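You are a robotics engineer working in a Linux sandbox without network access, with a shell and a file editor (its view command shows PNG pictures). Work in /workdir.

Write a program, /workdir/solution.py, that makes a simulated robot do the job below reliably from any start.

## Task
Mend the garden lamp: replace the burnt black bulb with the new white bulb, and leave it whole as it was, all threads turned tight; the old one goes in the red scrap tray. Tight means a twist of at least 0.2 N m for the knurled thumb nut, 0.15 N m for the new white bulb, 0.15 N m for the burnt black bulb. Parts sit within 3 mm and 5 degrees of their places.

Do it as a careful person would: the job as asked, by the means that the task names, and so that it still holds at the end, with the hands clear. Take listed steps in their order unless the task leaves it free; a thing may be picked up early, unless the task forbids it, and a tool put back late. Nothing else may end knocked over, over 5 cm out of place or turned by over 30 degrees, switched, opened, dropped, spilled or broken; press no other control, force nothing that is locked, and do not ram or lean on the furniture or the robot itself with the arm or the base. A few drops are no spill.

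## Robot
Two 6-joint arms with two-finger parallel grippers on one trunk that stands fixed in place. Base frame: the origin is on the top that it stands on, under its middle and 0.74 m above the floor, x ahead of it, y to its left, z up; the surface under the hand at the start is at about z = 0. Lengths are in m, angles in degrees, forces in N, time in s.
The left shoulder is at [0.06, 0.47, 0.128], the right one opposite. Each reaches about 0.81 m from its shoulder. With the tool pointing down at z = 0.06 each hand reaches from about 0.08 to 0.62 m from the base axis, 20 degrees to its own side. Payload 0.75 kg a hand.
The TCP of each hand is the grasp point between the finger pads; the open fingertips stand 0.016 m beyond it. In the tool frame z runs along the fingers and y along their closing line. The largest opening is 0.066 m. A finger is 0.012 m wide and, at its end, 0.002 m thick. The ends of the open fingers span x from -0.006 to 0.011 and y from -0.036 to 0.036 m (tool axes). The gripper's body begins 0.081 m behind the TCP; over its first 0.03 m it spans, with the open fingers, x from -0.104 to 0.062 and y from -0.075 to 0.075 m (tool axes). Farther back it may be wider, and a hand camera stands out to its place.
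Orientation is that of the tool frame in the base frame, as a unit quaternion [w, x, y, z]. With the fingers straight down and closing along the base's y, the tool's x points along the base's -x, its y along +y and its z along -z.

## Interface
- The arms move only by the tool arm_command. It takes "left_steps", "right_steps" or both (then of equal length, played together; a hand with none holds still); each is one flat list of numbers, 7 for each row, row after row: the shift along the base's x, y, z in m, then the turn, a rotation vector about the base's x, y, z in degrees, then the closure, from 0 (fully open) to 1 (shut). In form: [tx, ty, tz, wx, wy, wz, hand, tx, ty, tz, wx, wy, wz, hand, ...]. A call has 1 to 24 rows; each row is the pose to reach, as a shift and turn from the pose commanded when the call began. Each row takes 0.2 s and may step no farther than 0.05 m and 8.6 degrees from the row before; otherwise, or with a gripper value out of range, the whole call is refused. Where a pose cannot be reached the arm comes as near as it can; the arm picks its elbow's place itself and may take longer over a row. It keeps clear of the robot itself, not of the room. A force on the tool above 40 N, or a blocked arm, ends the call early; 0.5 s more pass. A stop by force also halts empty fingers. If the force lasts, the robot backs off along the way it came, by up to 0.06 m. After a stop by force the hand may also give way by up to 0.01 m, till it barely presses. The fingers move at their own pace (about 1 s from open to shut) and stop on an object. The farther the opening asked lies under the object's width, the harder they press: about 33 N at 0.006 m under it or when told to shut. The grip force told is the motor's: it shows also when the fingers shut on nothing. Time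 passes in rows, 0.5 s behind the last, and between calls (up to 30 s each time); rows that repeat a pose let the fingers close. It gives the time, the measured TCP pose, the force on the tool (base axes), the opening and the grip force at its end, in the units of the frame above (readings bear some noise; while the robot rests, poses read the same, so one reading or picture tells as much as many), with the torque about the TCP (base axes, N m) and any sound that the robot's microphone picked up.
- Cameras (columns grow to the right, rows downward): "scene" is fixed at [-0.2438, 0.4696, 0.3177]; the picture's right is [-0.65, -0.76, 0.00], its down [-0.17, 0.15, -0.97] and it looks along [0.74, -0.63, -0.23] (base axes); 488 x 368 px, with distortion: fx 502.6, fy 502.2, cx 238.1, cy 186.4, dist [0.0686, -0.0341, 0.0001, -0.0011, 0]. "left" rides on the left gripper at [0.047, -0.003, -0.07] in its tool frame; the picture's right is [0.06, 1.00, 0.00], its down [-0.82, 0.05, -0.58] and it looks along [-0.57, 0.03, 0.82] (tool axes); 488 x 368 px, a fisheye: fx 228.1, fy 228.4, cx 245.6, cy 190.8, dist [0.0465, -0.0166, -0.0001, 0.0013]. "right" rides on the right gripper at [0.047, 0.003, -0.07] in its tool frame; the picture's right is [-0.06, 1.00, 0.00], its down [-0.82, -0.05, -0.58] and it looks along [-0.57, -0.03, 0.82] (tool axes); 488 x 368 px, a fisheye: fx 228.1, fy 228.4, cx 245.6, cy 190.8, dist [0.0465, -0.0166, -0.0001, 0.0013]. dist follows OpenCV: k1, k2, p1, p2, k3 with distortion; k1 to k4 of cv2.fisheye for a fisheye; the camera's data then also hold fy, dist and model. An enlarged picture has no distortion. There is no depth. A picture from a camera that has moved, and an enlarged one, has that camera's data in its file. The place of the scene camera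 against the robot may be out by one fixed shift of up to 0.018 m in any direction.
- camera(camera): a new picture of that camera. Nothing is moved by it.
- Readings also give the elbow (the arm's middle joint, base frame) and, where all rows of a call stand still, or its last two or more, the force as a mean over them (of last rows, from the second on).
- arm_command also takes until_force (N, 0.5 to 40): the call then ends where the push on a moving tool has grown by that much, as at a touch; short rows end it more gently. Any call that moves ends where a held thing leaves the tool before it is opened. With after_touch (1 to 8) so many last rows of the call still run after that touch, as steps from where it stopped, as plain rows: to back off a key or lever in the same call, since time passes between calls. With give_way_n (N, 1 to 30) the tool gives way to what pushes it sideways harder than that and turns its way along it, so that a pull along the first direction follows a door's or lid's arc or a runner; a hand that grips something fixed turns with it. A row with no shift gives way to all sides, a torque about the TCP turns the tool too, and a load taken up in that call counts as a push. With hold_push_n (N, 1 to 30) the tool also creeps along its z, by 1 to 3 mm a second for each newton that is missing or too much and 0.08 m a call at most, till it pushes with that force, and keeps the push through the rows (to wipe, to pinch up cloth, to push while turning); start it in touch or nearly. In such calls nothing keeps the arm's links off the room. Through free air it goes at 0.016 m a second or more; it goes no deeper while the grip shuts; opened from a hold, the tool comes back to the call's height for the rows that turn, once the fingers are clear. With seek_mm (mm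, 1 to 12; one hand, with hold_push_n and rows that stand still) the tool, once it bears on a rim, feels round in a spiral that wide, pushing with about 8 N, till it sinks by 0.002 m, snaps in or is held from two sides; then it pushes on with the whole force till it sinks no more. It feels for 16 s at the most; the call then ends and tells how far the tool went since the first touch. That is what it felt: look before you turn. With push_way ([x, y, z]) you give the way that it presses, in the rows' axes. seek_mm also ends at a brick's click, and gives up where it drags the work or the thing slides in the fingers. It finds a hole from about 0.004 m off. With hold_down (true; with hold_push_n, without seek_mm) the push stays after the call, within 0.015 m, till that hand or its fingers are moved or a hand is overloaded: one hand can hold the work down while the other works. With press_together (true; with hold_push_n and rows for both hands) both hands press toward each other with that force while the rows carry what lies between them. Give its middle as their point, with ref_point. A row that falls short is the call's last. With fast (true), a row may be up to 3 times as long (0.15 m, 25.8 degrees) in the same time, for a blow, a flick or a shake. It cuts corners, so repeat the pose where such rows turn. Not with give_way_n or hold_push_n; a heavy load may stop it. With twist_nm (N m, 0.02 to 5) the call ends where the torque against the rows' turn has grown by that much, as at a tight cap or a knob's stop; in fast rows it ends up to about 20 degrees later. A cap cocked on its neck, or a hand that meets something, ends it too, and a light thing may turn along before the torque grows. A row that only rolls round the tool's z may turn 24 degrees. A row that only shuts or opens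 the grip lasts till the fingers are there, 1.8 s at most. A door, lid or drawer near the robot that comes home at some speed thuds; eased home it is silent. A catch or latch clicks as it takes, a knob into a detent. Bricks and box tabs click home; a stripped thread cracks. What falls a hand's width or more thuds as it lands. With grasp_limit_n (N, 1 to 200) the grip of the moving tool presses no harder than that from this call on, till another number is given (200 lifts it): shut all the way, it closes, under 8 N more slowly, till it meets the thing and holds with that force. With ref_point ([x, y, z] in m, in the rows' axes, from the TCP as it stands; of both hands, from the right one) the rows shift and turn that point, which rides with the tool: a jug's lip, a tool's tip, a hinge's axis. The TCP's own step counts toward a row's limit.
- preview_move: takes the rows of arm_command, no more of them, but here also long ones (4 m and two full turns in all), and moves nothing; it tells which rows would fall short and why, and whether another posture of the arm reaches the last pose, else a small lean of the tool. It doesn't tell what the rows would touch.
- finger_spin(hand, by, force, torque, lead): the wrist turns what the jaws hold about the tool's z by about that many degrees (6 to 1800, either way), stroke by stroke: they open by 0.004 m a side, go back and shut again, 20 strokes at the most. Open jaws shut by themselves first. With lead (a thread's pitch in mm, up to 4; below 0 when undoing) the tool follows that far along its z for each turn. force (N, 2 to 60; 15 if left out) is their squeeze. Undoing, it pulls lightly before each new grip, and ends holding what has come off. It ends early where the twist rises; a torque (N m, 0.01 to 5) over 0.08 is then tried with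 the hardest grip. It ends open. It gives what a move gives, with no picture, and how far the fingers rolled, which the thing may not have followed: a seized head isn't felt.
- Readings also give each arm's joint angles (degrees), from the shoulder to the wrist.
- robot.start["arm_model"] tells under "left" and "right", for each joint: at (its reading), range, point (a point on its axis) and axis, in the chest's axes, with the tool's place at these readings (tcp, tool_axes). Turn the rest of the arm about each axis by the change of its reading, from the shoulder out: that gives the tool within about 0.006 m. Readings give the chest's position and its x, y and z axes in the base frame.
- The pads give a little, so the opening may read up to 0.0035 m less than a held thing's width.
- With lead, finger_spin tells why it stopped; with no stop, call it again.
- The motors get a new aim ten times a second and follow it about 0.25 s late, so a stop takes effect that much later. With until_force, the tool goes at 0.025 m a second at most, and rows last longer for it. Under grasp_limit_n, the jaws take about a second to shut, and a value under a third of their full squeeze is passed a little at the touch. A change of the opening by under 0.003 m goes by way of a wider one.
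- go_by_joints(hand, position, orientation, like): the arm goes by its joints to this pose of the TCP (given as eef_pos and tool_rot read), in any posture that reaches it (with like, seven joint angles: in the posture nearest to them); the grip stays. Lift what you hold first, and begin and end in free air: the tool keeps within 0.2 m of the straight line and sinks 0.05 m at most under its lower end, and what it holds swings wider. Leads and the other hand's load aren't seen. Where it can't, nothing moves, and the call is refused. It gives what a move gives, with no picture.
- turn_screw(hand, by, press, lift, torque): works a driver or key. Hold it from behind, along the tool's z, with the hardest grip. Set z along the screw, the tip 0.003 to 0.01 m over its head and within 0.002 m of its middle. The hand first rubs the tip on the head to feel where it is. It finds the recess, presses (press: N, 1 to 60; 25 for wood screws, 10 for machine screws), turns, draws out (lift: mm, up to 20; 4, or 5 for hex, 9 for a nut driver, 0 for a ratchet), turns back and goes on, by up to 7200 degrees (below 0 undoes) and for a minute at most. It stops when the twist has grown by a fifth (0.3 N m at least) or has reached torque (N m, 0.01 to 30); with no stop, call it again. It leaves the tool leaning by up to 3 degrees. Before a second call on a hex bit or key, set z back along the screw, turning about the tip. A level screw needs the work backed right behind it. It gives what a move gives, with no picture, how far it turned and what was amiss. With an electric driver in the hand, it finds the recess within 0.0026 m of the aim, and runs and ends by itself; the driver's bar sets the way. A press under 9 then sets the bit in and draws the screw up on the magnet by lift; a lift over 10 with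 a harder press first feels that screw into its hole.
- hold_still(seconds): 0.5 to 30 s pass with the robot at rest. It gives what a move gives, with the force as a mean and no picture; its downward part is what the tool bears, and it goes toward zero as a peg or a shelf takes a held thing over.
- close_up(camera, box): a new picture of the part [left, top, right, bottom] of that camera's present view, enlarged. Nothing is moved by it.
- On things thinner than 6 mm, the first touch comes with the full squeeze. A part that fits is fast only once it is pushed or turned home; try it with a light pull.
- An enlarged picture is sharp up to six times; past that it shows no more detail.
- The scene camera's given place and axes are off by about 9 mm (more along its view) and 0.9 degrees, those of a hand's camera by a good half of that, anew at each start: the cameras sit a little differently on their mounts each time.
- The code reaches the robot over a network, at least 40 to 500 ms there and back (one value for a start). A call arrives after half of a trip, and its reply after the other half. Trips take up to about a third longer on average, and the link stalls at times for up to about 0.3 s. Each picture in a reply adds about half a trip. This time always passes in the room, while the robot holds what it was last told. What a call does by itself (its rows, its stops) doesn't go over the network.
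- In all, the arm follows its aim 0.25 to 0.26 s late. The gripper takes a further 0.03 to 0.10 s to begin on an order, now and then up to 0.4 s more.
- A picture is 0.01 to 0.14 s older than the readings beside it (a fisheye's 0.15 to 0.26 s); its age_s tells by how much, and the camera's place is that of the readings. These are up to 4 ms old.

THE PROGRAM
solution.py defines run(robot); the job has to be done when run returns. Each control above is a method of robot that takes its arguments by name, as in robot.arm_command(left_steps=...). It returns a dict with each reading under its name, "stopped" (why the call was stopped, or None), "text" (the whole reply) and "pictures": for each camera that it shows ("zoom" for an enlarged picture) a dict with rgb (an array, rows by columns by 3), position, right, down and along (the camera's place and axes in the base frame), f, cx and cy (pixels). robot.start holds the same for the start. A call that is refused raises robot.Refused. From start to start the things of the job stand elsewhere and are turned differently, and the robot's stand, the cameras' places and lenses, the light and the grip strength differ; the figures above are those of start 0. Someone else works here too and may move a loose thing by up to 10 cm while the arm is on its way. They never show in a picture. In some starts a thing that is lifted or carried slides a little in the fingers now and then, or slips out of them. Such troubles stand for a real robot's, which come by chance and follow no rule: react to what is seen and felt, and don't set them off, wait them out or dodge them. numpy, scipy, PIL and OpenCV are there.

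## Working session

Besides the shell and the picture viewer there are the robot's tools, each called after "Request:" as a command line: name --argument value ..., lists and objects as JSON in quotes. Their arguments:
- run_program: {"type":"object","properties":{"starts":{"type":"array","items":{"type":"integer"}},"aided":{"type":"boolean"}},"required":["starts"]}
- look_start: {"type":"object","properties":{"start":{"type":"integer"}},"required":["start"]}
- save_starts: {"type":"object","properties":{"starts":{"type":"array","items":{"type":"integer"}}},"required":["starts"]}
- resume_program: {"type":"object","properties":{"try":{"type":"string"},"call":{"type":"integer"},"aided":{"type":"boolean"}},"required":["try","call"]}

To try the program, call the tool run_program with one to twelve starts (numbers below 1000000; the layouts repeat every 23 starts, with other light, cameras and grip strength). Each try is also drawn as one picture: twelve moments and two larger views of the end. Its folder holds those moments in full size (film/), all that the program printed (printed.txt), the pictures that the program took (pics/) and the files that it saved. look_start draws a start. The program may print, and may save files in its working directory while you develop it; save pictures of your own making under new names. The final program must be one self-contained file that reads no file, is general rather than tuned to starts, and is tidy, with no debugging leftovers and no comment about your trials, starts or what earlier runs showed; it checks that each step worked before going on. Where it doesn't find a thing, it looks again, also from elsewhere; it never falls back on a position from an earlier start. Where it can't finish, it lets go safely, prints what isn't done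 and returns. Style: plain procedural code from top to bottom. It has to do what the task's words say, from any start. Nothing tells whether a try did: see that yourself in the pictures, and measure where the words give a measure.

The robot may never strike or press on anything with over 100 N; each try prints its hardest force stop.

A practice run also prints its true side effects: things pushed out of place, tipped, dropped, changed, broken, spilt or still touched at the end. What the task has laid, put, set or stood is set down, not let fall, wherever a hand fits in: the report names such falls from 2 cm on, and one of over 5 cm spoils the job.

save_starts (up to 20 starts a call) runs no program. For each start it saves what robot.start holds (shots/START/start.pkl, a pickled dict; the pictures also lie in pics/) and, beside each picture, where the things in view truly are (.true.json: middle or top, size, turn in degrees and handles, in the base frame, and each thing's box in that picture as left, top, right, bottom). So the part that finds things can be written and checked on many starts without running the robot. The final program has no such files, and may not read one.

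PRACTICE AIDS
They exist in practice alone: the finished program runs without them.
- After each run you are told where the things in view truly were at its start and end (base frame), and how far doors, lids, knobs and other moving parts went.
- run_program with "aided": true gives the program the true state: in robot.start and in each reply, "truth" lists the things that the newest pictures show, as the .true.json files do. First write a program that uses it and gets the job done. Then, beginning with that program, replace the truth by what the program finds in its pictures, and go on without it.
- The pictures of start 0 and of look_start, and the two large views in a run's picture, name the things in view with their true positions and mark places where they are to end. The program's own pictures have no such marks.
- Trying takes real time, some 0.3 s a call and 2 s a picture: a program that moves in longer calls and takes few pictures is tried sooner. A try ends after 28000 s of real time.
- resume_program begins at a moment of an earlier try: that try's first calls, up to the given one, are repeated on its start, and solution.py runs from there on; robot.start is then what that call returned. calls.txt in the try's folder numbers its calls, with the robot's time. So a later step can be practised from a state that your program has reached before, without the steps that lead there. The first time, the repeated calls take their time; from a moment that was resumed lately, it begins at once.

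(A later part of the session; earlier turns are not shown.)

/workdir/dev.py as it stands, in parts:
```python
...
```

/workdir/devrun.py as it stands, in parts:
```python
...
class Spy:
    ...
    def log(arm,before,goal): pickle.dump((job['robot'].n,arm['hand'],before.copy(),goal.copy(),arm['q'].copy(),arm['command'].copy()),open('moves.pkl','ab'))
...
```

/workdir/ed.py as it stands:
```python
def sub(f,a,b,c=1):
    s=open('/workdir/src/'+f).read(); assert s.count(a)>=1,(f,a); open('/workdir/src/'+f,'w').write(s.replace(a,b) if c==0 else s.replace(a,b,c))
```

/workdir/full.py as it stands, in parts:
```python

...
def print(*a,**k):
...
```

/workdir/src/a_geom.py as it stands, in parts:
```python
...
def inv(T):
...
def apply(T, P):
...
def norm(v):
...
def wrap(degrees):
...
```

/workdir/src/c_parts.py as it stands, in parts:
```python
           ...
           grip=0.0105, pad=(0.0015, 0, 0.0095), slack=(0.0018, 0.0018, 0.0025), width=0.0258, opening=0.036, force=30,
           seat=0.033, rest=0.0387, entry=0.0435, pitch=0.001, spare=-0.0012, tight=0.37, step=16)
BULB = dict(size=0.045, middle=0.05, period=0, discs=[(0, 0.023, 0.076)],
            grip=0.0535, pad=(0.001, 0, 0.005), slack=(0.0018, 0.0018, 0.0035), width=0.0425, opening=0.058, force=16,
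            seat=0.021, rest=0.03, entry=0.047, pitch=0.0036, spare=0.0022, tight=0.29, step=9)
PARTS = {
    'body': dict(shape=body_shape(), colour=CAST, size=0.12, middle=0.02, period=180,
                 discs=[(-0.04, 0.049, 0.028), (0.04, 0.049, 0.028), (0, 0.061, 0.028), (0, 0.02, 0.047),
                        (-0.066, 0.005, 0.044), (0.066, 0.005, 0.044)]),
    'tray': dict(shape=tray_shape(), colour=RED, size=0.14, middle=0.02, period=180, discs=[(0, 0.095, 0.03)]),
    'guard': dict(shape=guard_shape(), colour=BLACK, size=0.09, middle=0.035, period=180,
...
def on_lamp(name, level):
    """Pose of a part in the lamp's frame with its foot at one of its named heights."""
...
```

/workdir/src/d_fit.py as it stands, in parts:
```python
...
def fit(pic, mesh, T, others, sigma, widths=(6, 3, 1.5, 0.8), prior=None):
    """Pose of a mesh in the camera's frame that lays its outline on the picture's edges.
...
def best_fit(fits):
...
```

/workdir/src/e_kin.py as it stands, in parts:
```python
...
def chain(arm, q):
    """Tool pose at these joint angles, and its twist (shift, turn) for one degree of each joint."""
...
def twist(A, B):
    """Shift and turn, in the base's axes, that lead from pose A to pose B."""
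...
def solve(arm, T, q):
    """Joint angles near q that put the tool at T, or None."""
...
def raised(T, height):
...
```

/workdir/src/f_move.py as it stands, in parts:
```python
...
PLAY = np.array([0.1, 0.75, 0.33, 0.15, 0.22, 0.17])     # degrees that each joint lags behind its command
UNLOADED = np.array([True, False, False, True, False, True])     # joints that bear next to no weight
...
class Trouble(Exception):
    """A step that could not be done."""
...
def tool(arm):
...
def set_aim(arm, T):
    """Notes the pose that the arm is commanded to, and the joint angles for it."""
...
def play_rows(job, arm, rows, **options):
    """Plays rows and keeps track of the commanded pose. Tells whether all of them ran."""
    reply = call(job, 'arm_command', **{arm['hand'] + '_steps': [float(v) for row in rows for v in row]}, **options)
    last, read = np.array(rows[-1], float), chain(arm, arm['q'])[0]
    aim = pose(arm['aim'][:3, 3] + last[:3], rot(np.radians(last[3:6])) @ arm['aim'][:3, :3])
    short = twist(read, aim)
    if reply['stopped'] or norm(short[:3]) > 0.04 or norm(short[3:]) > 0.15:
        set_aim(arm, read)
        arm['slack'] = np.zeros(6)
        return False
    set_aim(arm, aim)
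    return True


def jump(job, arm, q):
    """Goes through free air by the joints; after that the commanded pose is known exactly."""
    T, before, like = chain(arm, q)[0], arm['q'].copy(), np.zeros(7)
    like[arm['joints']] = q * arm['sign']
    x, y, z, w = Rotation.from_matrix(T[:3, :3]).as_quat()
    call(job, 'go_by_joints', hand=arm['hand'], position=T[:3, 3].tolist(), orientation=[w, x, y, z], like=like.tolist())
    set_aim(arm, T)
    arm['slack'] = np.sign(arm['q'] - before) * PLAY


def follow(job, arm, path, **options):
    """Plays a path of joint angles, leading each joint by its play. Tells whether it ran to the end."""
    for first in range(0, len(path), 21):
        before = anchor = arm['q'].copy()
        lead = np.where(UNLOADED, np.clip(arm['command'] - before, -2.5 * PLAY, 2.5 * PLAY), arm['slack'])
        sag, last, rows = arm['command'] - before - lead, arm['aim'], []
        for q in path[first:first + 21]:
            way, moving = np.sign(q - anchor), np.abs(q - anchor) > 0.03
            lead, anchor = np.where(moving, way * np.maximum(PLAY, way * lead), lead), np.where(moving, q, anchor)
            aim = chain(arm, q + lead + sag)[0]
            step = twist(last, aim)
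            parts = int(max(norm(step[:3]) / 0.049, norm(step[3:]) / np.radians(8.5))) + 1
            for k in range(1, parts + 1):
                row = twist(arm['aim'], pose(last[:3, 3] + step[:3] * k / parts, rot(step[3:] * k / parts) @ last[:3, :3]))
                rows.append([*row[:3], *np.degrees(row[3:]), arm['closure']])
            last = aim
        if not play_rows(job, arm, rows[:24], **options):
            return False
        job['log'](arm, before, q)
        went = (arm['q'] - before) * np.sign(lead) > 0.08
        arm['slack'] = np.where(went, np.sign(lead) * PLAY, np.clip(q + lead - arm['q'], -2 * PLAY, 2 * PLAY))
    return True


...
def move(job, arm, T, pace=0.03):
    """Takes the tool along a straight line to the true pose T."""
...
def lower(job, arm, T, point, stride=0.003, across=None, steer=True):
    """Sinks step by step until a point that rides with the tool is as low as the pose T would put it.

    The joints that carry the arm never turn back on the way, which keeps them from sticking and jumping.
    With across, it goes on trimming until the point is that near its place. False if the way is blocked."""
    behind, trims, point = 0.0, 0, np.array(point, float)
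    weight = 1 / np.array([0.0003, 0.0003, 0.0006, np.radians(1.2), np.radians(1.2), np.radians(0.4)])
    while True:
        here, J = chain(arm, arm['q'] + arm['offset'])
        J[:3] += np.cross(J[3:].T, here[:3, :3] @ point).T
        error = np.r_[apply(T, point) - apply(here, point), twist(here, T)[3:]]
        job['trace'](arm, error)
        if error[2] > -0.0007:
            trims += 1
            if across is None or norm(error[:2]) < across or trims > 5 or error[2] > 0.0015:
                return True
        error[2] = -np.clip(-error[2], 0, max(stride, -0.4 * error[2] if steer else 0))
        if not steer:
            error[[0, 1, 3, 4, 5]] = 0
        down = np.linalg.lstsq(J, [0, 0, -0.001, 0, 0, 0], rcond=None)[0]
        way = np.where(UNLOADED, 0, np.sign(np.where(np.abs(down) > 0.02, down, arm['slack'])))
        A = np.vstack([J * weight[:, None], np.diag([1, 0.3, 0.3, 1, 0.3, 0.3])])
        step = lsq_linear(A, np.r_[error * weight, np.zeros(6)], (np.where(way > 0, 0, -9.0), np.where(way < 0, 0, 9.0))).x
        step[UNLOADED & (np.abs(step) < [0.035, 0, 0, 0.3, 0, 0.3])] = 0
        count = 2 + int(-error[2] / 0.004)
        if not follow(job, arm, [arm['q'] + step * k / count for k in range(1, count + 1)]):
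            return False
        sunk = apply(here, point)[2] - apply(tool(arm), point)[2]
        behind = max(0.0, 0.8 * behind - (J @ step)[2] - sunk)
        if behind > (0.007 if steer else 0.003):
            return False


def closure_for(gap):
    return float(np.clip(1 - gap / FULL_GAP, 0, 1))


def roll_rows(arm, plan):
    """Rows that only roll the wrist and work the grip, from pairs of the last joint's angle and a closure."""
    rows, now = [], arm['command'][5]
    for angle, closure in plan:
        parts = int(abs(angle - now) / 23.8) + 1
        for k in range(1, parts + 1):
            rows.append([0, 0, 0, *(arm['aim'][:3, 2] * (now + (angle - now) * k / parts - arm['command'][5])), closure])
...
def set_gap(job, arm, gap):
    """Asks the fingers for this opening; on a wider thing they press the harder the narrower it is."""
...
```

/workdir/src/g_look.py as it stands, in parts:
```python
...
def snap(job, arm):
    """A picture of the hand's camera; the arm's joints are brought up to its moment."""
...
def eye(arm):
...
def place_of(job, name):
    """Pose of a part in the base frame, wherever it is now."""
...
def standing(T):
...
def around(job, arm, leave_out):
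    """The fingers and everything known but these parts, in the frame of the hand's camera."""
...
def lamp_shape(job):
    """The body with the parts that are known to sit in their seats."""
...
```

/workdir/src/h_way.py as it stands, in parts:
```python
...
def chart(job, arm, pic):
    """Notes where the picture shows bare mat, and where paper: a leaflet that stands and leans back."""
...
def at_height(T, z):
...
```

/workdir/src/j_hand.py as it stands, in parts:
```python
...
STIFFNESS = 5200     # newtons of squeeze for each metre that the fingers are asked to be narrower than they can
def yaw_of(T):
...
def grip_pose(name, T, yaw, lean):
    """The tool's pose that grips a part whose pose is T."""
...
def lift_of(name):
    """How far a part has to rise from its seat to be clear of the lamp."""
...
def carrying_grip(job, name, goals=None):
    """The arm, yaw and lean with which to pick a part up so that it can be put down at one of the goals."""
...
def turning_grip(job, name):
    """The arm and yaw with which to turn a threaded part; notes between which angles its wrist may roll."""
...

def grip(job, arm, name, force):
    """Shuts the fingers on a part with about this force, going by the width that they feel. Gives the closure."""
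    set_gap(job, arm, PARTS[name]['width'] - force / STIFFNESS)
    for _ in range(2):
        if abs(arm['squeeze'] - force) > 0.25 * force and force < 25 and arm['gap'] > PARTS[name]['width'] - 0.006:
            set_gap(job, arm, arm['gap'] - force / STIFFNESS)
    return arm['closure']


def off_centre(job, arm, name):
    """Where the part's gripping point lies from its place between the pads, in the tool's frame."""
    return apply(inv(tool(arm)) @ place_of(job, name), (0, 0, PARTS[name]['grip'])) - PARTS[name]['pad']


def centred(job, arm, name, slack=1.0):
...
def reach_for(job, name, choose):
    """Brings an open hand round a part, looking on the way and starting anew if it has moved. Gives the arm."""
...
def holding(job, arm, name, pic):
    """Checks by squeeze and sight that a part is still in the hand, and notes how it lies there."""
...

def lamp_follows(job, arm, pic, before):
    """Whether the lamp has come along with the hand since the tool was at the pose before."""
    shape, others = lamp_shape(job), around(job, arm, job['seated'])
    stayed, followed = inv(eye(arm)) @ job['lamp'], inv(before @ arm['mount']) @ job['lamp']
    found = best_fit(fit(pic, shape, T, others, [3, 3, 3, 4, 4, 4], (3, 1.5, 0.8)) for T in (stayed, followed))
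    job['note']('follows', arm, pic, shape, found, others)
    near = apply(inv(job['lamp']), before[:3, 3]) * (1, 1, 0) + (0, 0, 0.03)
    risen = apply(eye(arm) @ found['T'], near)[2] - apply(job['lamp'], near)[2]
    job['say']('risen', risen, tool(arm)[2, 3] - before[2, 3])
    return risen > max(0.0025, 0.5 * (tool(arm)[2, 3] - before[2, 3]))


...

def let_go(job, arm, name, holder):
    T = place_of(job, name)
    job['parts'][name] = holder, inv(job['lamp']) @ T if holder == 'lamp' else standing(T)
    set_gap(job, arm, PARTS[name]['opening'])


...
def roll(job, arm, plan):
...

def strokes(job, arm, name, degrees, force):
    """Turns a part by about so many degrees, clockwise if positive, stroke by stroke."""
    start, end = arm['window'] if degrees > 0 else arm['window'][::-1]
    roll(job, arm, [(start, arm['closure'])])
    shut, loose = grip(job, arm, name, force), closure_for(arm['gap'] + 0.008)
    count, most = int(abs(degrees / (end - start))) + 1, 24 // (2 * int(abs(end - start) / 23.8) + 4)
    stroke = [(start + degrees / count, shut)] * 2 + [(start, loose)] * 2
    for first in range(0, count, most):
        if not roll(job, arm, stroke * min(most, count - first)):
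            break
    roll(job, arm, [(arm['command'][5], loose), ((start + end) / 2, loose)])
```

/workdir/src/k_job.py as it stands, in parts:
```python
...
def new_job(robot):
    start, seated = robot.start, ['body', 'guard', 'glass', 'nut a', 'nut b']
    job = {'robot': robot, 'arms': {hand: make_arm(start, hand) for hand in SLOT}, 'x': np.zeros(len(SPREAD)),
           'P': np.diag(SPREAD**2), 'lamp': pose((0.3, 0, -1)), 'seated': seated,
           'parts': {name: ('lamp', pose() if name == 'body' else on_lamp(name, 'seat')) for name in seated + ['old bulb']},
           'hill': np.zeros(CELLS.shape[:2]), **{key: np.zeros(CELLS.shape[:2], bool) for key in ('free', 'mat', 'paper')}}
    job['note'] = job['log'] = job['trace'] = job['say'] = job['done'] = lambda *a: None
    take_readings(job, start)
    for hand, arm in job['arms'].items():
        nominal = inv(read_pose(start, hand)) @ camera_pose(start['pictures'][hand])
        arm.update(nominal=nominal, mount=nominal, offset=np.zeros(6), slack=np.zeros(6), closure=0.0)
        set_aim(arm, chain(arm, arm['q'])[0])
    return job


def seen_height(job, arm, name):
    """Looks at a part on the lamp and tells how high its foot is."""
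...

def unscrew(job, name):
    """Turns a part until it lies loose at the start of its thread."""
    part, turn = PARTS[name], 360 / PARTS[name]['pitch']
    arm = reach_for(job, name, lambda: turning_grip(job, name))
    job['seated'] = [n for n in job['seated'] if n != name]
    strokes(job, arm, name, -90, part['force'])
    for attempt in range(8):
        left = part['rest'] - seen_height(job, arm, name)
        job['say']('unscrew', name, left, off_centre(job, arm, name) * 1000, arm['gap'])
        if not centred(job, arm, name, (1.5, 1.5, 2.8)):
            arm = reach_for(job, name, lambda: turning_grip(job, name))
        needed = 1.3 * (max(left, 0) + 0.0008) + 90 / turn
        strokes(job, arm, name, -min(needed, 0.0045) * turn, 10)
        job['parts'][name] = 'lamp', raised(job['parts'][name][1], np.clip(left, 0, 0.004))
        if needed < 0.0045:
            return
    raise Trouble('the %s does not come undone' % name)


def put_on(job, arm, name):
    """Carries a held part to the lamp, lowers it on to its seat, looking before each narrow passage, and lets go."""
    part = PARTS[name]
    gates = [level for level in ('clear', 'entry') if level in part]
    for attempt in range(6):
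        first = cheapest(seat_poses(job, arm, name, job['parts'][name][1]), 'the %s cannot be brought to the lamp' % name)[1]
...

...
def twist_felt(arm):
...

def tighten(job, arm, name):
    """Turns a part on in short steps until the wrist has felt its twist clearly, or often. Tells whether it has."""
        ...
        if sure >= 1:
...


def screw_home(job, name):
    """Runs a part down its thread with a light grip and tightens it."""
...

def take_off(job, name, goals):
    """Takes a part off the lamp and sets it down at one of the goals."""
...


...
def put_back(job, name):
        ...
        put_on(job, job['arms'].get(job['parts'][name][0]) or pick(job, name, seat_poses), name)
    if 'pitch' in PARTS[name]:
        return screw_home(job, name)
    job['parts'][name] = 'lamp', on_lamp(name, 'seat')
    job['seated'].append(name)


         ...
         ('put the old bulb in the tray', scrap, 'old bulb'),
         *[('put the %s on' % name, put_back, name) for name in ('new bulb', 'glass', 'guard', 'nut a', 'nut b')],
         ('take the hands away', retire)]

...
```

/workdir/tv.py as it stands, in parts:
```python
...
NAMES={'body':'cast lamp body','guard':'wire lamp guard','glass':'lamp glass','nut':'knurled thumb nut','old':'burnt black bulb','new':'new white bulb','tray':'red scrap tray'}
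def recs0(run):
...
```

```bash
cd /workdir && cp -r src src_028 && python3 - <<'E'
from ed import sub
sub('f_move.py','''        set_aim(arm, read)
        arm['slack'] = np.zeros(6)
        return False''','''        set_aim(arm, read)
        return False''')
sub('f_move.py','''    arm['slack'] = np.sign(arm['q'] - before) * PLAY
''','''    arm['sag'] = np.where(UNLOADED, 0, arm['command'] - arm['q'] - np.sign(arm['q'] - before) * PLAY)


def lead_of(arm):
    """How far each joint's command lies beyond the one that would just bear the arm where it is."""
    return np.clip(arm['command'] - arm['q'] - arm['sag'], -2.5 * PLAY, 2.5 * PLAY)
''')
sub('f_move.py','''        lead = np.where(UNLOADED, np.clip(arm['command'] - before, -2.5 * PLAY, 2.5 * PLAY), arm['slack'])
''','''        lead = lead_of(arm)
''')
sub('f_move.py','''        went = (arm['q'] - before) * np.sign(lead) > 0.08
        arm['slack'] = np.where(went, np.sign(lead) * PLAY, np.clip(q + lead - arm['q'], -2 * PLAY, 2 * PLAY))
''','''        went = ((arm['q'] - before) * np.sign(lead) > 0.08) & ~UNLOADED
        arm['sag'] = np.where(went, arm['command'] - arm['q'] - np.sign(lead) * PLAY, arm['sag'])
''')
sub('f_move.py',"down, arm['slack'])))","down, lead_of(arm))))")
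sub('f_move.py','''    while True:
        here, J''','''    for _ in range(40):
        here, J''')
sub('f_move.py','''        job['trace'](arm, error)
''','''        job['trace'](arm, error)
        if norm(error[:2]) > 0.03 or norm(error[3:]) > 0.5:
            raise Trouble('the %s hand is not over its goal' % arm['hand'])
''')
sub('f_move.py','''        if behind > (0.007 if steer else 0.003):
            return False
''','''        if behind > (0.007 if steer else 0.003):
            break
    return False


def steady(job, arm, T):
    """Puts the command in the middle of the joints' play, drawn toward T, so that the hand does not creep off as it works."""
    here, J = chain(arm, arm['q'] + arm['offset'])
    pull = twist(here, T) * (1, 1, 1, 1, 1, 0)
    pull[2] += np.clip(2.5 * pull[2], -0.005, 0.005)
    row = twist(arm['aim'], chain(arm, arm['q'] + arm['sag'] + np.linalg.solve(J, pull))[0])
    if 0.0012 < norm(row[:3]) < 0.045 and norm(row[3:]) < 0.14:
        play_rows(job, arm, [[*row[:3], *np.degrees(row[3:]), arm['closure']]])
''')
sub('k_job.py',"slack=np.zeros(6)","sag=np.zeros(6)")
sub('c_parts.py',"pitch=0.001, spare=-0.0012, tight=0.37, step=16)","pitch=0.001,\n           spin=10, spare=0.0005, wring=50, tight=0.34, sweep=39, steps=(39, 39), trust=0.55)")
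sub('c_parts.py',"pitch=0.0036, spare=0.0022, tight=0.29, step=9)","pitch=0.0036,\n            spin=15, spare=0.0024, wring=19, tight=0.25, sweep=94, steps=(16, 6), trust=1)")
s=open('src/j_hand.py').read()
a=s.index('def grip('); b=s.index('def off_centre')
s=s[:a]+'''def grip(job, arm, name, force):
    """Shuts the fingers on a part with about this force. Gives the closure."""
    gap = PARTS[name]['width'] - force / STIFFNESS
    for _ in range(3):
        set_gap(job, arm, gap)
        if force > 25 or abs(arm['squeeze'] - force) < 0.25 * force:
            break
        gap += (arm['squeeze'] - force) / STIFFNESS
    return arm['closure']


'''+s[b:]
a=s.index('def lamp_follows'); b=s.index('def let_go')
s=s[:a]+'''def held_fast(job, arm, pic, before, height):
    """Whether the lamp has held the hand back, or come along with it, on a lift by this height from the pose before."""
    shape, others = lamp_shape(job), around(job, arm, job['seated'])
    stayed, followed = inv(eye(arm)) @ job['lamp'], inv(before @ arm['mount']) @ job['lamp']
    found = best_fit(fit(pic, shape, T, others, [3, 3, 3, 4, 4, 4], (3, 1.5, 0.8)) for T in (stayed, followed))
    job['note']('follows', arm, pic, shape, found, others)
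    near = apply(inv(job['lamp']), before[:3, 3]) * (1, 1, 0) + (0, 0, 0.03)
    risen, lifted = apply(eye(arm) @ found['T'], near)[2] - apply(job['lamp'], near)[2], tool(arm)[2, 3] - before[2, 3]
    job['say']('risen', risen, lifted)
    return lifted < 0.4 * height or risen > max(0.0025, 0.4 * lifted)


def pick(job, name, goals=None):
    """Grips a loose part and lifts it clear. Gives the arm, or None if a light pull shows that it is still fast."""
    arm, part = reach_for(job, name, lambda: carrying_grip(job, name, goals)), PARTS[name]
    at_lamp = job['parts'][name][0] == 'lamp'
    threaded = at_lamp and 'pitch' in part
    grip(job, arm, name, part['force'])
    before = tool(arm)
    job['parts'][name] = arm['hand'], inv(before) @ place_of(job, name)
    job['seated'] = [n for n in job['seated'] if n != name]
    for height in [0.007] * threaded + [lift_of(name) if at_lamp else 0.012]:
        move(job, arm, raised(before, height), 0.003 if threaded else 0.006)
        pic = snap(job, arm)
        if threaded and held_fast(job, arm, pic, before, height):
            lower(job, arm, before, part['pad'], steer=False)
            let_go(job, arm, name, 'lamp')
            return None
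    holding(job, arm, name, pic)
    chart(job, arm, pic)
    return arm


'''+s[b:]
a=s.index('def strokes')
s=s[:a]+'''def keep_on(job, arm, name):
    steady(job, arm, raised(grip_pose(name, standing(place_of(job, name)), yaw_of(tool(arm)), 0), 0.001))
    job['say']('keep', name, off_centre(job, arm, name) * 1000, np.degrees(tool(arm)[:2, 2]), arm['sag'][[1, 2, 4]], arm['gap'])


def turned(job, name, degrees):
    """Notes how far a part has gone along its thread with this turn of the fingers."""
    part, T = PARTS[name], job['parts'][name][1]
    job['parts'][name] = 'lamp', at_height(T, np.clip(T[2, 3] - 0.9 * degrees / 360 * part['pitch'], part['seat'], part['rest']))


def strokes(job, arm, name, degrees, force):
    """Turns a part by about so many degrees, clockwise if positive, stroke by stroke."""
    start, end = arm['window'] if degrees > 0 else arm['window'][::-1]
    keep_on(job, arm, name)
    roll(job, arm, [(start, arm['closure'])])
    shut, loose = grip(job, arm, name, force), closure_for(PARTS[name]['width'] + 0.007)
    count, most = int(abs(degrees / (end - start))) + 1, 24 // (2 * int(abs(end - start) / 23.8) + 4)
    stroke = [(start + degrees / count, shut)] * 2 + [(start, loose)] * 2
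    for first in range(0, count, most):
        if not roll(job, arm, stroke * min(most, count - first)):
            break
        turned(job, name, degrees / count * min(most, count - first))
        keep_on(job, arm, name)
    roll(job, arm, [(arm['command'][5], loose), ((start + end) / 2, loose)])
'''
open('src/j_hand.py','w').write(s)
s=open('src/k_job.py').read()
a=s.index('def unscrew'); b=s.index('def put_on')
s=s[:a]+'''def take_hold(job, name):
    return reach_for(job, name, lambda: turning_grip(job, name))


def unscrew(job, name):
    """Turns a part until it lies loose at the start of its thread."""
    part, arm, turn = PARTS[name], take_hold(job, name), 360 / PARTS[name]['pitch']
    job['seated'] = [n for n in job['seated'] if n != name]
    strokes(job, arm, name, -90, part['force'])
    for attempt in range(8):
        left = part['rest'] - seen_height(job, arm, name)
        job['say']('unscrew', name, left, off_centre(job, arm, name) * 1000, arm['gap'])
        if not centred(job, arm, name, 1.6):
            arm = take_hold(job, name)
        needed = 1.2 * (max(left, 0) + 0.0013) + 80 / turn
        strokes(job, arm, name, -min(needed, 0.0048) * turn, part['spin'])
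        if needed < 0.0048:
            return
    raise Trouble('the %s does not come undone' % name)


'''+s[b:]
a=s.index('def tighten'); b=s.index('def take_off')
s=s[:a]+'''def run_down(job, name):
    """Spins a part down its thread until it is nearly home."""
    part, arm = PARTS[name], take_hold(job, name)
    for attempt in range(6):
        left = seen_height(job, arm, name) - part['seat']
        job['say']('screw', name, left, off_centre(job, arm, name) * 1000)
        if left < max(part['spare'] + 0.0013, 0.003):
            return
        if not centred(job, arm, name, 1.6):
            arm = take_hold(job, name)
        strokes(job, arm, name, min(left - part['spare'], 0.0048) / part['pitch'] * 360, part['spin'])
    raise Trouble('the %s does not run down its thread' % name)


def wring(job, arm, name):
    """Turns a part on, step by step, until the wrist has felt its twist clearly or often. Tells whether it has."""
    part, start = PARTS[name], arm['window'][0]
    end, loose = min(arm['window'][1], start + part['sweep']), closure_for(part['width'] + 0.007)
    keep_on(job, arm, name)
    roll(job, arm, [(start - 0.0, loose), (start + 6, loose)])
    friction = max(twist_felt(arm) - 0.08, 0)
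    shut, angle, felt, sure = grip(job, arm, name, part['wring']), start + 6, 0.0, 0.0
    for step in range(30):
        plan = []
        if angle > end - 1:
            turned(job, name, 0.8 * (end - start))
            keep_on(job, arm, name)
            plan, angle = [(arm['q'][5], shut), (arm['q'][5], loose), (start, loose), (start, shut)], start
        angle = min(end, angle + part['steps'][felt > 0.55])
        roll(job, arm, plan + [(angle, shut)])
        felt = (twist_felt(arm) - friction) / part['tight']
        job['say']('tighten', name, angle - start, felt * part['tight'], friction, arm['squeeze'])
        if not centred(job, arm, name, (2.2, 2.2, 1.4)):
            break
        sure = 0 if felt < 0.5 else sure + np.clip(felt - 0.7, 0, part['trust'])
        if sure >= 1:
            break
    roll(job, arm, [(arm['q'][5], shut), (arm['q'][5], loose), (np.mean(arm['window']), loose)])
    return sure >= 1


def tighten(job, name):
    for attempt in range(5):
        arm = take_hold(job, name)
        if wring(job, arm, name) and seen_height(job, arm, name) < PARTS[name]['seat'] + 0.0025:
            return note_seated(job, name)
    raise Trouble('the %s does not get tight' % name)


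def note_seated(job, name):
    job['parts'][name] = 'lamp', on_lamp(name, 'seat')
    job['seated'].append(name)


'''+s[b:]
s=s.replace('''    if 'pitch' in PARTS[name]:
        return screw_home(job, name)
    job['parts'][name] = 'lamp', on_lamp(name, 'seat')
    job['seated'].append(name)
''','''    if 'pitch' in PARTS[name]:
        run_down(job, name)
    else:
        note_seated(job, name)
''').replace("start - 0.0","start").replace("felt > 0.55]","int(felt > 0.55)]")
s=s.replace("""         *[('put the %s on' % name, put_back, name) for name in ('new bulb', 'glass', 'guard', 'nut a', 'nut b')],
""","""         ('put the new bulb in', put_back, 'new bulb'), ('tighten the new bulb', tighten, 'new bulb'),
         *[('put the %s on' % name, put_back, name) for name in ('glass', 'guard', 'nut a', 'nut b')],
         *[('tighten the %s' % name, tighten, name) for name in ('nut b', 'nut a')],
""")
open('src/k_job.py','w').write(s)
E
grep -n "slack'" src/*.py; cat > exp4.py <<'E'
STEPS=[STEPS[0]]+[('unscrew a',unscrew,'nut a'),('down a',run_down,'nut a'),('tight a',tighten,'nut a'),('unscrew b',unscrew,'nut b'),('down b',run_down,'nut b'),('tight b',tighten,'nut b'),STEPS[-1]]
E
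cat exp4.py full.py > e.py; ./build.sh e.py
```

```text
src/j_hand.py:170:    return (np.abs(off_centre(job, arm, name)) < np.multiply(slack, PARTS[name]['slack'])).all()
```

Request:
run_program --starts '[8,13,18,19]' --aided true

```text
start 8: the program ran to its end; ended at 843 s after 367 calls; force stops 0; side effects: none; picture: runs/029_start8/film.png
truly, at the start (base frame, m): cast lamp body middle [0.331, -0.1, 0.024], turned -121.0 degrees; lamp glass middle [0.325, -0.097, 0.064], turned -121.0 degrees; wire lamp guard middle [0.325, -0.097, 0.078], turned -121.0 degrees; new white bulb middle [0.41, 0.097, 0.038], turned -38.0 degrees; knurled thumb nut middle [0.36, -0.041, 0.04], turned -121.0 degrees; knurled thumb nut middle [0.291, -0.154, 0.04], turned -121.0 degrees; burnt black bulb middle [0.325, -0.097, 0.059], turned -121.0 degrees; red scrap tray top [0.32, -0.37, 0.004], turned -90.0 degrees; red scrap tray middle [0.32, -0.37, 0.015], turned -90.0 degrees; bulb block middle [0.33, 0.145, 0.014], turned -90.0 degrees; leaflet middle [0.605, -0.034, 0.133], turned -89.0 degrees; blue cartridge fuse middle [0.38, 0.322, 0.03], turned -90.0 degrees; green cartridge fuse middle [0.38, 0.363, 0.03], turned -90.0 degrees; porcelain screw cap middle [0.293, 0.393, 0.019], turned -90.0 degrees
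truly, at the end (base frame, m): cast lamp body middle [0.33, -0.099, 0.024], turned -120.0 degrees; lamp glass middle [0.324, -0.097, 0.064], turned -121.0 degrees; wire lamp guard middle [0.324, -0.097, 0.078], turned -121.0 degrees; new white bulb middle [0.41, 0.097, 0.038], turned -38.0 degrees; knurled thumb nut middle [0.357, -0.04, 0.04], turned -7.0 degrees; knurled thumb nut middle [0.291, -0.154, 0.04], turned 37.0 degrees; burnt black bulb middle [0.324, -0.097, 0.059], turned -120.0 degrees; red scrap tray top [0.32, -0.37, 0.004], turned -90.0 degrees; porcelain screw cap middle [0.293, 0.461, 0.019], turned -90.0 degrees; porcelain screw cap middle [0.225, 0.427, 0.019], turned -90.0 degrees; porcelain screw cap middle [0.293, 0.393, 0.019], turned -90.0 degrees; porcelain screw cap middle [0.225, 0.495, 0.019], turned -90.0 degrees; yellow cartridge fuse middle [0.38, 0.445, 0.03], turned -90.0 degrees; grey cartridge fuse middle [0.38, 0.404, 0.03], turned -90.0 degrees; red scrap tray middle [0.32, -0.37, 0.015], turned -90.0 degrees; red cartridge fuse middle [0.38, 0.486, 0.03], turned -90.0 degrees
The lamp is mended. #367
steps 8 calls 367 sim 842.5 real 1298

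start 13: the program ran to its end; ended at 664 s after 291 calls; force stops 0; side effects: none; picture: runs/029_start13/film.png
truly, at the start (base frame, m): cast lamp body middle [0.355, -0.116, 0.024], turned -71.0 degrees; lamp glass middle [0.349, -0.119, 0.064], turned -71.0 degrees; wire lamp guard middle [0.349, -0.119, 0.078], turned -71.0 degrees; new white bulb middle [0.202, -0.046, 0.038], turned 9.0 degrees; knurled thumb nut middle [0.327, -0.057, 0.04], turned -71.0 degrees; knurled thumb nut middle [0.371, -0.182, 0.04], turned -71.0 degrees; burnt black bulb middle [0.349, -0.119, 0.059], turned -71.0 degrees; red scrap tray top [0.32, -0.32, 0.004], turned -90.0 degrees; bulb block middle [0.33, 0.195, 0.014], turned -90.0 degrees; red scrap tray middle [0.32, -0.32, 0.015], turned -90.0 degrees; leaflet middle [0.576, -0.182, 0.133], turned -96.0 degrees; blue cartridge fuse middle [0.38, 0.372, 0.03], turned -90.0 degrees; green cartridge fuse middle [0.38, 0.413, 0.03], turned -90.0 degrees
truly, at the end (base frame, m): cast lamp body middle [0.356, -0.116, 0.024], turned -73.0 degrees; lamp glass middle [0.349, -0.119, 0.064], turned -73.0 degrees; wire lamp guard middle [0.35, -0.119, 0.078], turned -73.0 degrees; new white bulb middle [0.202, -0.046, 0.038], turned 9.0 degrees; knurled thumb nut middle [0.33, -0.056, 0.04], turned 62.0 degrees; knurled thumb nut middle [0.369, -0.182, 0.04], turned 152.0 degrees; burnt black bulb middle [0.35, -0.119, 0.059], turned -73.0 degrees; red scrap tray top [0.32, -0.32, 0.004], turned -90.0 degrees; porcelain screw cap middle [0.293, 0.443, 0.019], turned -90.0 degrees; porcelain screw cap middle [0.225, 0.477, 0.019], turned -90.0 degrees; porcelain screw cap middle [0.293, 0.511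, 0.019], turned -90.0 degrees; grey cartridge fuse middle [0.38, 0.454, 0.03], turned -90.0 degrees; green cartridge fuse middle [0.38, 0.413, 0.03], turned -90.0 degrees; yellow cartridge fuse middle [0.38, 0.495, 0.03], turned -90.0 degrees; blue cartridge fuse middle [0.38, 0.372, 0.03], turned -90.0 degrees; fuse rack middle [0.38, 0.454, 0.015], turned -90.0 degrees
The lamp is mended. #291
steps 8 calls 291 sim 664.0 real 1051

start 18: the program ran to its end; ended at 943 s after 536 calls; force stops 0; side effects: none; picture: runs/029_start18/film.png
truly, at the start (base frame, m): cast lamp body middle [0.193, 0.066, 0.024], turned -110.0 degrees; lamp glass middle [0.186, 0.067, 0.064], turned -110.0 degrees; wire lamp guard middle [0.186, 0.067, 0.078], turned -110.0 degrees; new white bulb middle [0.329, -0.082, 0.038], turned -63.0 degrees; knurled thumb nut middle [0.209, 0.129, 0.04], turned -110.0 degrees; knurled thumb nut middle [0.163, 0.005, 0.04], turned -110.0 degrees; burnt black bulb middle [0.186, 0.067, 0.059], turned -110.0 degrees; red scrap tray top [0.32, -0.32, 0.004], turned -90.0 degrees; bulb block middle [0.33, 0.195, 0.014], turned -90.0 degrees; blue cartridge fuse middle [0.38, 0.372, 0.03], turned -90.0 degrees; leaflet middle [0.528, -0.033, 0.133], turned -95.0 degrees; red scrap tray middle [0.32, -0.32, 0.015], turned -90.0 degrees; green cartridge fuse middle [0.38, 0.413, 0.03], turned -90.0 degrees; grey cartridge fuse middle [0.38, 0.454, 0.03], turned -90.0 degrees; porcelain screw cap middle [0.293, 0.443, 0.019], turned -90.0 degrees; fuse rack middle [0.38, 0.454, 0.015], turned -90.0 degrees
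truly, at the end (base frame, m): cast lamp body middle [0.189, 0.071, 0.024], turned -113.0 degrees; lamp glass middle [0.183, 0.072, 0.064], turned -113.0 degrees; wire lamp guard middle [0.182, 0.073, 0.078], turned -113.0 degrees; new white bulb middle [0.329, -0.082, 0.038], turned -63.0 degrees; knurled thumb nut middle [0.208, 0.133, 0.04], turned 51.0 degrees; knurled thumb nut middle [0.157, 0.012, 0.041], turned -22.0 degrees; burnt black bulb middle [0.183, 0.072, 0.059], turned -113.0 degrees; red scrap tray top [0.32, -0.32, 0.004], turned -90.0 degrees; fuse rack middle [0.38, 0.454, 0.015], turned -90.0 degrees; red scrap tray middle [0.32, -0.32, 0.015], turned -90.0 degrees; bulb block middle [0.33, 0.195, 0.014], turned -90.0 degrees; grey wash tub middle [0.195, -0.805, 0.023], turned -90.0 degrees
Trouble while trying to tight a: the nut a does not get tight #234
Trouble while trying to tight b: the nut b does not get tight #450
The lamp is mended. #536
steps 8 calls 536 sim 943.4 real 1440

start 19: the program ran to its end; ended at 1136 s after 724 calls; force stops 0; side effects: none; picture: runs/029_start19/film.png
truly, at the start (base frame, m): cast lamp body middle [0.376, 0.0, 0.024], turned -154.0 degrees; lamp glass middle [0.372, 0.005, 0.064], turned -154.0 degrees; wire lamp guard middle [0.372, 0.005, 0.078], turned -154.0 degrees; new white bulb middle [0.409, 0.209, 0.038], turned 33.0 degrees; knurled thumb nut middle [0.431, 0.034, 0.04], turned -154.0 degrees; knurled thumb nut middle [0.313, -0.024, 0.04], turned -154.0 degrees; burnt black bulb middle [0.372, 0.005, 0.059], turned -154.0 degrees; red scrap tray top [0.32, -0.32, 0.004], turned -90.0 degrees; bulb block middle [0.33, 0.195, 0.014], turned -90.0 degrees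; red scrap tray middle [0.32, -0.32, 0.015], turned -90.0 degrees; blue cartridge fuse middle [0.38, 0.372, 0.03], turned -90.0 degrees; green cartridge fuse middle [0.38, 0.413, 0.03], turned -90.0 degrees; leaflet middle [0.617, -0.159, 0.133], turned -93.0 degrees; porcelain screw cap middle [0.293, 0.443, 0.019], turned -90.0 degrees; grey cartridge fuse middle [0.38, 0.454, 0.03], turned -90.0 degrees; fuse rack middle [0.38, 0.454, 0.015], turned -90.0 degrees
truly, at the end (base frame, m): cast lamp body middle [0.364, 0.006, 0.024], turned -156.0 degrees; lamp glass middle [0.36, 0.012, 0.064], turned -156.0 degrees; wire lamp guard middle [0.361, 0.012, 0.078], turned -156.0 degrees; new white bulb middle [0.409, 0.209, 0.038], turned 33.0 degrees; knurled thumb nut middle [0.421, 0.039, 0.04], turned 63.0 degrees; knurled thumb nut middle [0.3, -0.016, 0.04], turned 134.0 degrees; burnt black bulb middle [0.361, 0.011, 0.059], turned -156.0 degrees; red scrap tray top [0.32, -0.32, 0.004], turned -90.0 degrees; bulb block middle [0.33, 0.195, 0.014], turned -90.0 degrees; red scrap tray middle [0.32, -0.32, 0.015], turned -90.0 degrees; leaflet middle [0.617, -0.159, 0.133], turned -93.0 degrees; blue cartridge fuse middle [0.38, 0.372, 0.03], turned -90.0 degrees; grey wash tub middle [0.195, -0.805, 0.023], turned -90.0 degrees; green cartridge fuse middle [0.38, 0.413, 0.03], turned -90.0 degrees
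Trouble while trying to tight a: the nut a does not get tight #256
Trouble while trying to tight b: the nut b does not get tight #511
Trouble while trying to tight b: the nut b does not get tight #575
Trouble while trying to tight b: the nut b does not get tight #644
Trouble while trying to tight b: the nut b does not get tight #724
Not done: tight b; take the hands away #724
steps 6 calls 724 sim 1136.2 real 1741
```

```bash
cd /workdir && cat > sl.py <<'E'
# compact log: z offsets at keep (k), tighten readings, looks
import sys,re
for run in sys.argv[1:]:
    out=''
    for l in open('/workdir/runs/%s/log.txt'%run):
        w=l.replace('[',' ').replace(']',' ').split()
        if not w: continue
        if w[0]=='keep': out+='%d,%d,%d '%tuple(round(float(v)) for v in w[3:6]) if max(abs(float(v)) for v in w[3:5])>2.5 else '%d '%round(float(w[5]))
        elif w[0]=='tighten': out+='T%d '%(float(w[4])*100)
        elif w[0] in('screw','unscrew'): out+='%s%.1f '%(w[0][0].upper(),float(w[3])*1000)
        elif w[0]=='risen': out+='R%.0f/%.0f '%(float(w[1])*1000,float(w[2])*1000)
        elif w[0]=='DONE': out+='\n'
        elif w[0]=='Trouble': out+='TROUBLE '
        elif 'held thing left' in l: out+='LEFT '
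    print('==',run,re.sub('\n+','\n',out).rstrip())
E
python3 sl.py 029_start13 029_start8 029_start18 029_start19 | cut -c1-700
```

```text
== 029_start13 
0 0 U5.0 0 2 1 2 2 2 2 1 2 2 1 U0.9 2 1 2 1 2 2 1 
S6.3 1 2 2 0,4,3 1 2 1 -1,3,3 2 0,3,3 1 S1.8 
2 T0 2 T8 2 T3 2 T0 1 T3 1 T0 2 T2 2 T2 2 T4 2 T0 2 T0 2 T5 2 T2 2 T9 2 T2 2 T7 2 T19 1 T21 2 T30 2 T47 2 T35 
1 1 U4.7 1 1 1 1 1 1 1 1 1 1 2 U1.7 2 1 1 1 2 2 2 2 1 
S5.7 0 2 2 -2,-4,4 2 2 2 2 2 2 2 S1.6 
3 T3 3 T3 2 T0 2 T3 2 T3 2 T8 2 T8 2 T7 3 T7 2 T8 2 T4 2 T5 2 T11 3 T9 3 T8 2 T23 2 T25 2 T29 2 T40 2 T38
== 029_start8 
0 1 U4.9 0 2 2 3 3,0,-1 2 5 0 2 2 2 1 1 1 U1.3 2 1 2 1 2 1 2 2 1 1 
S6.5 1 2 1 3 1 0 2 1 0 2 1 2 1 2 1 1 2 1 1 2 S2.4 
1 T3 1 T3 1 T4 0 T0 0 T2 1 T5 1 T4 1 T8 1 T3 1 T0 1 T0 2 T1 2 T1 0 T5 2 T0 2 T0 1 T-2 2 T3 1 T1 1 T3 1 T3 1 T1 1 T5 2 T4 2 T4 1 T0 2 T0 1 T5 1 T4 1 T2 2 T1 0 T16 1 T11 0 T23 1 T23 1 T29 1 T21 1 T45 2 T27 2 T35 
1 2 U4.9 0 2 1 1 1 1 1 1 1 1 1 U1.7 1 2 1 1 2 2 2 2 2 
S5.8 2 2 2 2 2 2 3 2 2 2 2 S1.3 
1 T5 2 T5 2 T2 2 T4 2 T2 2 T0 2 T4 2 T1 2 T3 2 T1 2 T4 2 T19 2 T11 2 T24 2 T27 2 T38 2 T41
== 029_start18 
2 2,-3,2 U5.1 0 1 1 1 1 1 2 1 2 1 1 U0.5 2 1 2 2 2 2 
S6.4 1 2 2 2 2 2 2 2 2 2 2 S2.3 
1 T-2 2 T-2 2 T7 2 T0 1 T-1 2 T6 2 T7 2 T-1 2 T-2 2 T7 2 T3 2 T7 2 T-1 2 T8 2 T1 2 T-2 2 T-1 2 T-2 2 T13 2 T17 2 T37 2 T31 2 T19 2 T18 3,1,2 T14 2 T28 1 T7 2 T13 1 T15 2 T6 2 T18 TROUBLE 4 T28 4 T23 4 T36 2 T36 1 T35 2 T31 1 T29 2 T46 
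2 1 U4.8 -3,0,0 1 0 2 1 1 1 1 2 1 1 U2.1 1 2 1 1 1 1 2 2 1 1 
S5.5 2 2 2 2 2 2 2 2 2 2 2 S1.0 
2 T4 2 T2 2 T0 2 T1 2 T0 2 T2 2 T-1 2 T6 2 T7 2 T4 2 T11 2 T4 2 T10 1 T13 1 T15 1 T24 1 T28 2 T36 2 T15 2 T4 2 T37 2 T47 2 T21 TROUBLE -1 T24 -1 T35 1 T28 1 T24 1 T26 1 T32 1 T16 1 T33 1 T30 1 T21 2 T22 3,0,1 T29 1 T24 1 T24 1 T28 1 T26 2 T23 2 T26 3,0,2 T27 3,0,2 T24 2 T25 2 T26
== 029_start19 
-1 1 U4.8 2 -6 -2 1 3 1 0,3,2 0 1 4 -1 U1.7 0 -7 -2 0 0 1 0 2 4 
S6.3 7 7 2 3 3 3 0 8 5 4 6 S2.0 
5 T2 3 T6 3 T3 6 T1 4 T3 TROUBLE -1 T6 -1 T4 0 T5 0 T1 1 T0 0 T4 2 T0 0,3,0 T4 2 T5 -3 T5 0,3,-1 T4 1 T4 1 T6 1 T6 2 T13 3 T22 3 T33 2 T42 2 T41 
-2 1 U4.6 0 1 2 0 -2 0,-3,1 0 0 1 2 0 U2.3 0 3 3 1 4 3 5 2 2 4 
S5.2 1 -1 1 4 2 3 2 3 1 0 S1.1 
-2 T6 -1 T5 0 T4 0 T0 2 T8 1 T2 2 T3 1 T12 2 T5 1 T5 2 T5 1 T4 2 T2 1 T1 2 T11 2 T2 2 T5 2 T11 2 T12 0,3,2 T26 2 T29 2 T37 1 T17 1,-3,-1 T26 4,-2,1 T21 1 T25 3,-1,0 T21 4,-1,1 T28 3,0,1 T22 0 T34 -6 T30 TROUBLE -1 T10 0,3,0 T16 2 T13 2 T17 3 T26 4,0,3 T26 TROUBLE -1 T22 3,-2,0 T29 3,-2,0 T27 -1 T28 1 T31 -4 T27 2 T28 3,0,4 T19 4 T17 TROUBLE -1 T19 3 T26 2 T18 3 T26 4,-1,3 T26 1,-5,-1 T25 0 T27 -1 T28 3,-2,1 T28 -1 T27 3,-2,2 T20 0 T25 4,-2,2 T21 TROUBLE
```

```bash
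cd /workdir && cat > t17.py <<'E'
from tv import *
run=sys.argv[1]; ev=[]
for r in recs0(run):
    if r['tag']=='lamp':
        tcp=(r['eye']@inv(r['mount']))[:3,3]; t=[t for t in r['truth'] if t['name']==NAMES['nut'] and 'centre' in t]; b=[t for t in r['truth'] if t['name']==NAMES['body'] and 'centre' in t]
        t=min(t,key=lambda t:norm(t['centre'][:2]-tcp[:2])) if t else None
        if t and b and tcp[2]<0.07: ev.append((r['n'],'<y%d z%d>'%(wrap(t['yaw']-b[0]['yaw']),t['centre'][2]*1000)))
for l in open('runs/%s/log.txt'%run):
    w=l.split()
    if w and w[0]=='tighten': ev.append((int(w[-2][1:]),'%d%s'%(float(w[4])*100,'' if float(w[6])>28 else '(%dN)'%float(w[6])))); sq=w[6]
    if w and w[0]=='==': ev.append((int(w[4])+.5,'\n'))
out=[]
for n,s in sorted(ev):
    if not out or s!=out[-1] or s[0]!='<': out.append(s)
print(run,sq,' '.join(l for l in ' '.join(out).split('\n') if any(w[0].isdigit() for w in l.split())))
E
for s in 18 19 13 8; do python3 t17.py 029_start$s; done; grep keep runs/029_start19/log.txt | sed -n 3,30p | cut -c14-100
```

```text
029_start18 26.5  <y-84 z42> -2(27N) -2 7 0 -1 6 7 -1 -2 7 3(27N) 7 -1 8 1(27N) -2 -1 -2 13(27N) 17 37 31 19 18(27N) 14(26N) <y178 z40> 28(26N) <y177 z40> 7 13(26N) <y176 z40> 15 6(26N) <y176 z40> 18   <y167 z40> 28 <y167 z40> 23 <y167 z40> 36 <y166 z40> 36 <y165 z40> 35 31 29 46 <y164 z40>   <y8 z42> 4(27N) 2 0(27N) 1 0 2 -1 6 7(26N) 4 11 4 10(27N) 13 15 24 28(26N) 36 15(26N) <y90 z41> 4(26N) <y90 z41> 37(26N) <y90 z41> 47(26N) <y90 z41> 21(27N)   <y90 z41> 24 <y90 z41> 35(27N) <y91 z41> 28(27N) 24(26N) 26(26N) 32(26N) 16(26N) <y90 z41> 33(26N) <y90 z41> 30(27N) 21(26N) 22(27N) 29(26N) 24(26N) 24(26N) 28(26N) 26(27N) 23(26N) 26(26N) 27(27N) 24(26N) 25(26N) 26(26N) <y91 z41> 
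029_start19 27.9  <y-64 z42> 2 <y-96 z42> 6(27N) <y-128 z42> 3 <y-161 z42> 1 <y167 z42> 3   <y135 z42> 6 4 5 1(27N) 0 4 0 4 <y-148 z41> 5 <y178 z41> 5 4(27N) 4 6 6 13 22 33(26N) 42(27N) 41 <y-141 z40>   <y-8 z43> 6 5 4 0 8(27N) 2(26N) 3 12 5 5 5 4(27N) 2 1 11 2(27N) 5 11 12 26(26N) 29(26N) 37(26N) 17(28N) <y-71 z40> 26 21(26N) <y-70 z40> 25 21 28 22 <y-71 z40> 34 <y-71 z40> 30   <y-71 z40> 10 <y-71 z40> 16(26N) <y-71 z40> 13(26N) <y-71 z40> 17 <y-71 z40> 26 26   <y-71 z40> 22 29 27 28 <y-71 z40> 31 <y-71 z40> 27 <y-70 z40> 28 19(27N) <y-71 z40> 17(26N)   <y-71 z40> 19 26 <y-71 z40> 18(27N) <y-71 z40> 26 26 25 <y-71 z40> 27 28 28 27 20(27N) <y-70 z40> 25(27N) 21(27N)
029_start13 27.9  <y-111 z42> 0 8 3(27N) 0 3(27N) 0(26N) 2 2 4 0(27N) 0 5 2 9(27N) 2 7(27N) 19(26N) 21(26N) 30(26N) 47(27N) 35 <y-136 z40>   <y129 z42> 3 3(26N) 0(27N) 3(27N) 3(26N) 8(28N) 8 7(27N) 7 8 4(27N) 5(26N) 11(27N) 9 8(28N) 23 25(26N) 29(26N) 40(26N) 38(27N) <y135 z40> 
029_start8 32.0  <y-94 z43> 3 3 4 0(27N) 2 5 4 8 3(26N) 0(26N) 0 1 1 5 0(27N) 0 -2 3 1 3(27N) 3(27N) 1 5 4 4 0(26N) 0(27N) 5 4 2 <y-108 z41> 1 <y-127 z41> 16 11(27N) 23(27N) 23 29(27N) 21 45(28N) 27 35(26N) <y113 z40>   <y41 z42> 5 5 2 4 2 0(27N) 4 1 3(26N) 1 4 19 11(27N) 24 27(26N) 38(27N) 41 <y157 z40> 
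 [0.4 1.7 2. ] [-0.2  0.2] [-1.3 -0.2 -0.2] 0.036 #101 t145
 [-0.6  0.6 -6. ] [ 0. -0.] [-1.3 -0.2 -0.2] 0.0331 #106 t156
 [ 0.4  2.1 -1.6] [-0.3  0.4] [-1.3 -0.2 -0.2] 0.0331 #108 t162
 [-2.4 -0.8  1.3] [ 0.3 -0.5] [-1.3 -0.2 -0.2] 0.0324 #110 t168
 [0.3 1.5 2.8] [-0.1  0.2] [-1.3 -0.2 -0.2] 0.0331 #112 t174
 [-1.9  0.1  0.6] [ 0.4 -0.3] [-1.3 -0.2 -0.2] 0.0331 #114 t181
 [-0.1  2.8  1.7] [-0.3  0.4] [-1.3 -0.2 -0.2] 0.0331 #116 t187
 [-0.5  0.8 -0.4] [0.1 0.1] [-1.3 -0.2 -0.2] 0.0324 #118 t193
 [-1.  -0.2  1.2] [ 0.2 -0.2] [-1.3 -0.2 -0.2] 0.0331 #120 t200
 [0.1 1.3 3.8] [-0.1 -0. ] [-1.3 -0.2 -0.2] 0.0334 #122 t206
 [-0.9 -0.7 -0.6] [ 0.3 -0.2] [-1.3 -0.2 -0.2] 0.0331 #124 t209
 [ 1.4  1.2 -0.3] [-0.4  0.4] [-1.3 -0.2 -0.2] 0.0331 #127 t212
 [-0.7 -0.1 -6.9] [0.  0.1] [-1.3 -0.2 -0.2] 0.0326 #131 t220
 [ 1.3  1.6 -2.5] [-0.5  0.5] [-1.3 -0.2 -0.2] 0.0326 #133 t226
 [-0.6  0.3 -0.2] [-0.1  0.1] [-1.3 -0.2 -0.2] 0.0331 #135 t233
 [ 0.3  0.9 -0. ] [-0.2  0.3] [-1.3 -0.2 -0.2] 0.0324 #136 t238
 [-0.4  0.2  0.6] [ 0. -0.] [-1.3 -0.2 -0.2] 0.0329 #138 t244
 [-1.   2.1  0.1] [-0.1  0.2] [-1.3 -0.2 -0.2] 0.0331 #140 t251
 [-1.8 -0.8  2.1] [ 0.4 -0.3] [-1.3 -0.2 -0.2] 0.0326 #142 t257
 [-0.3  0.9  4.5] [0.  0.2] [-1.3 -0.2 -0.2] 0.0324 #144 t261
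 [-0.7  1.   7. ] [ 0.2 -0.2] [-1.3 -0.6  0.3] 0.0365 #161 t281
 [-0.1 -1.3  7.3] [ 0.4 -0.5] [-1.3 -0.6  0.3] 0.0329 #167 t292
 [-0.  -0.6  2.5] [ 0.3 -0.3] [-1.3 -0.6  0.3] 0.0331 #168 t297
 [-0.9 -0.3  2.9] [ 0.1 -0.2] [-1.3 -0.6  0.3] 0.0331 #169 t302
 [-0.1 -0.8  3.1] [ 0.4 -0.4] [-1.3 -0.6  0.3] 0.0324 #171 t309
 [-0.8  1.7  3.4] [-0.1  0.3] [-1.3 -0.6  0.3] 0.0331 #173 t315
 [0.1 0.3 0.4] [ 0.1 -0.1] [-1.3 -0.6  0.3] 0.0334 #175 t321
 [-1.1  0.7  8.3] [ 0. -0.] [-1.3 -0.6  0.3] 0.0324 #177 t328
```

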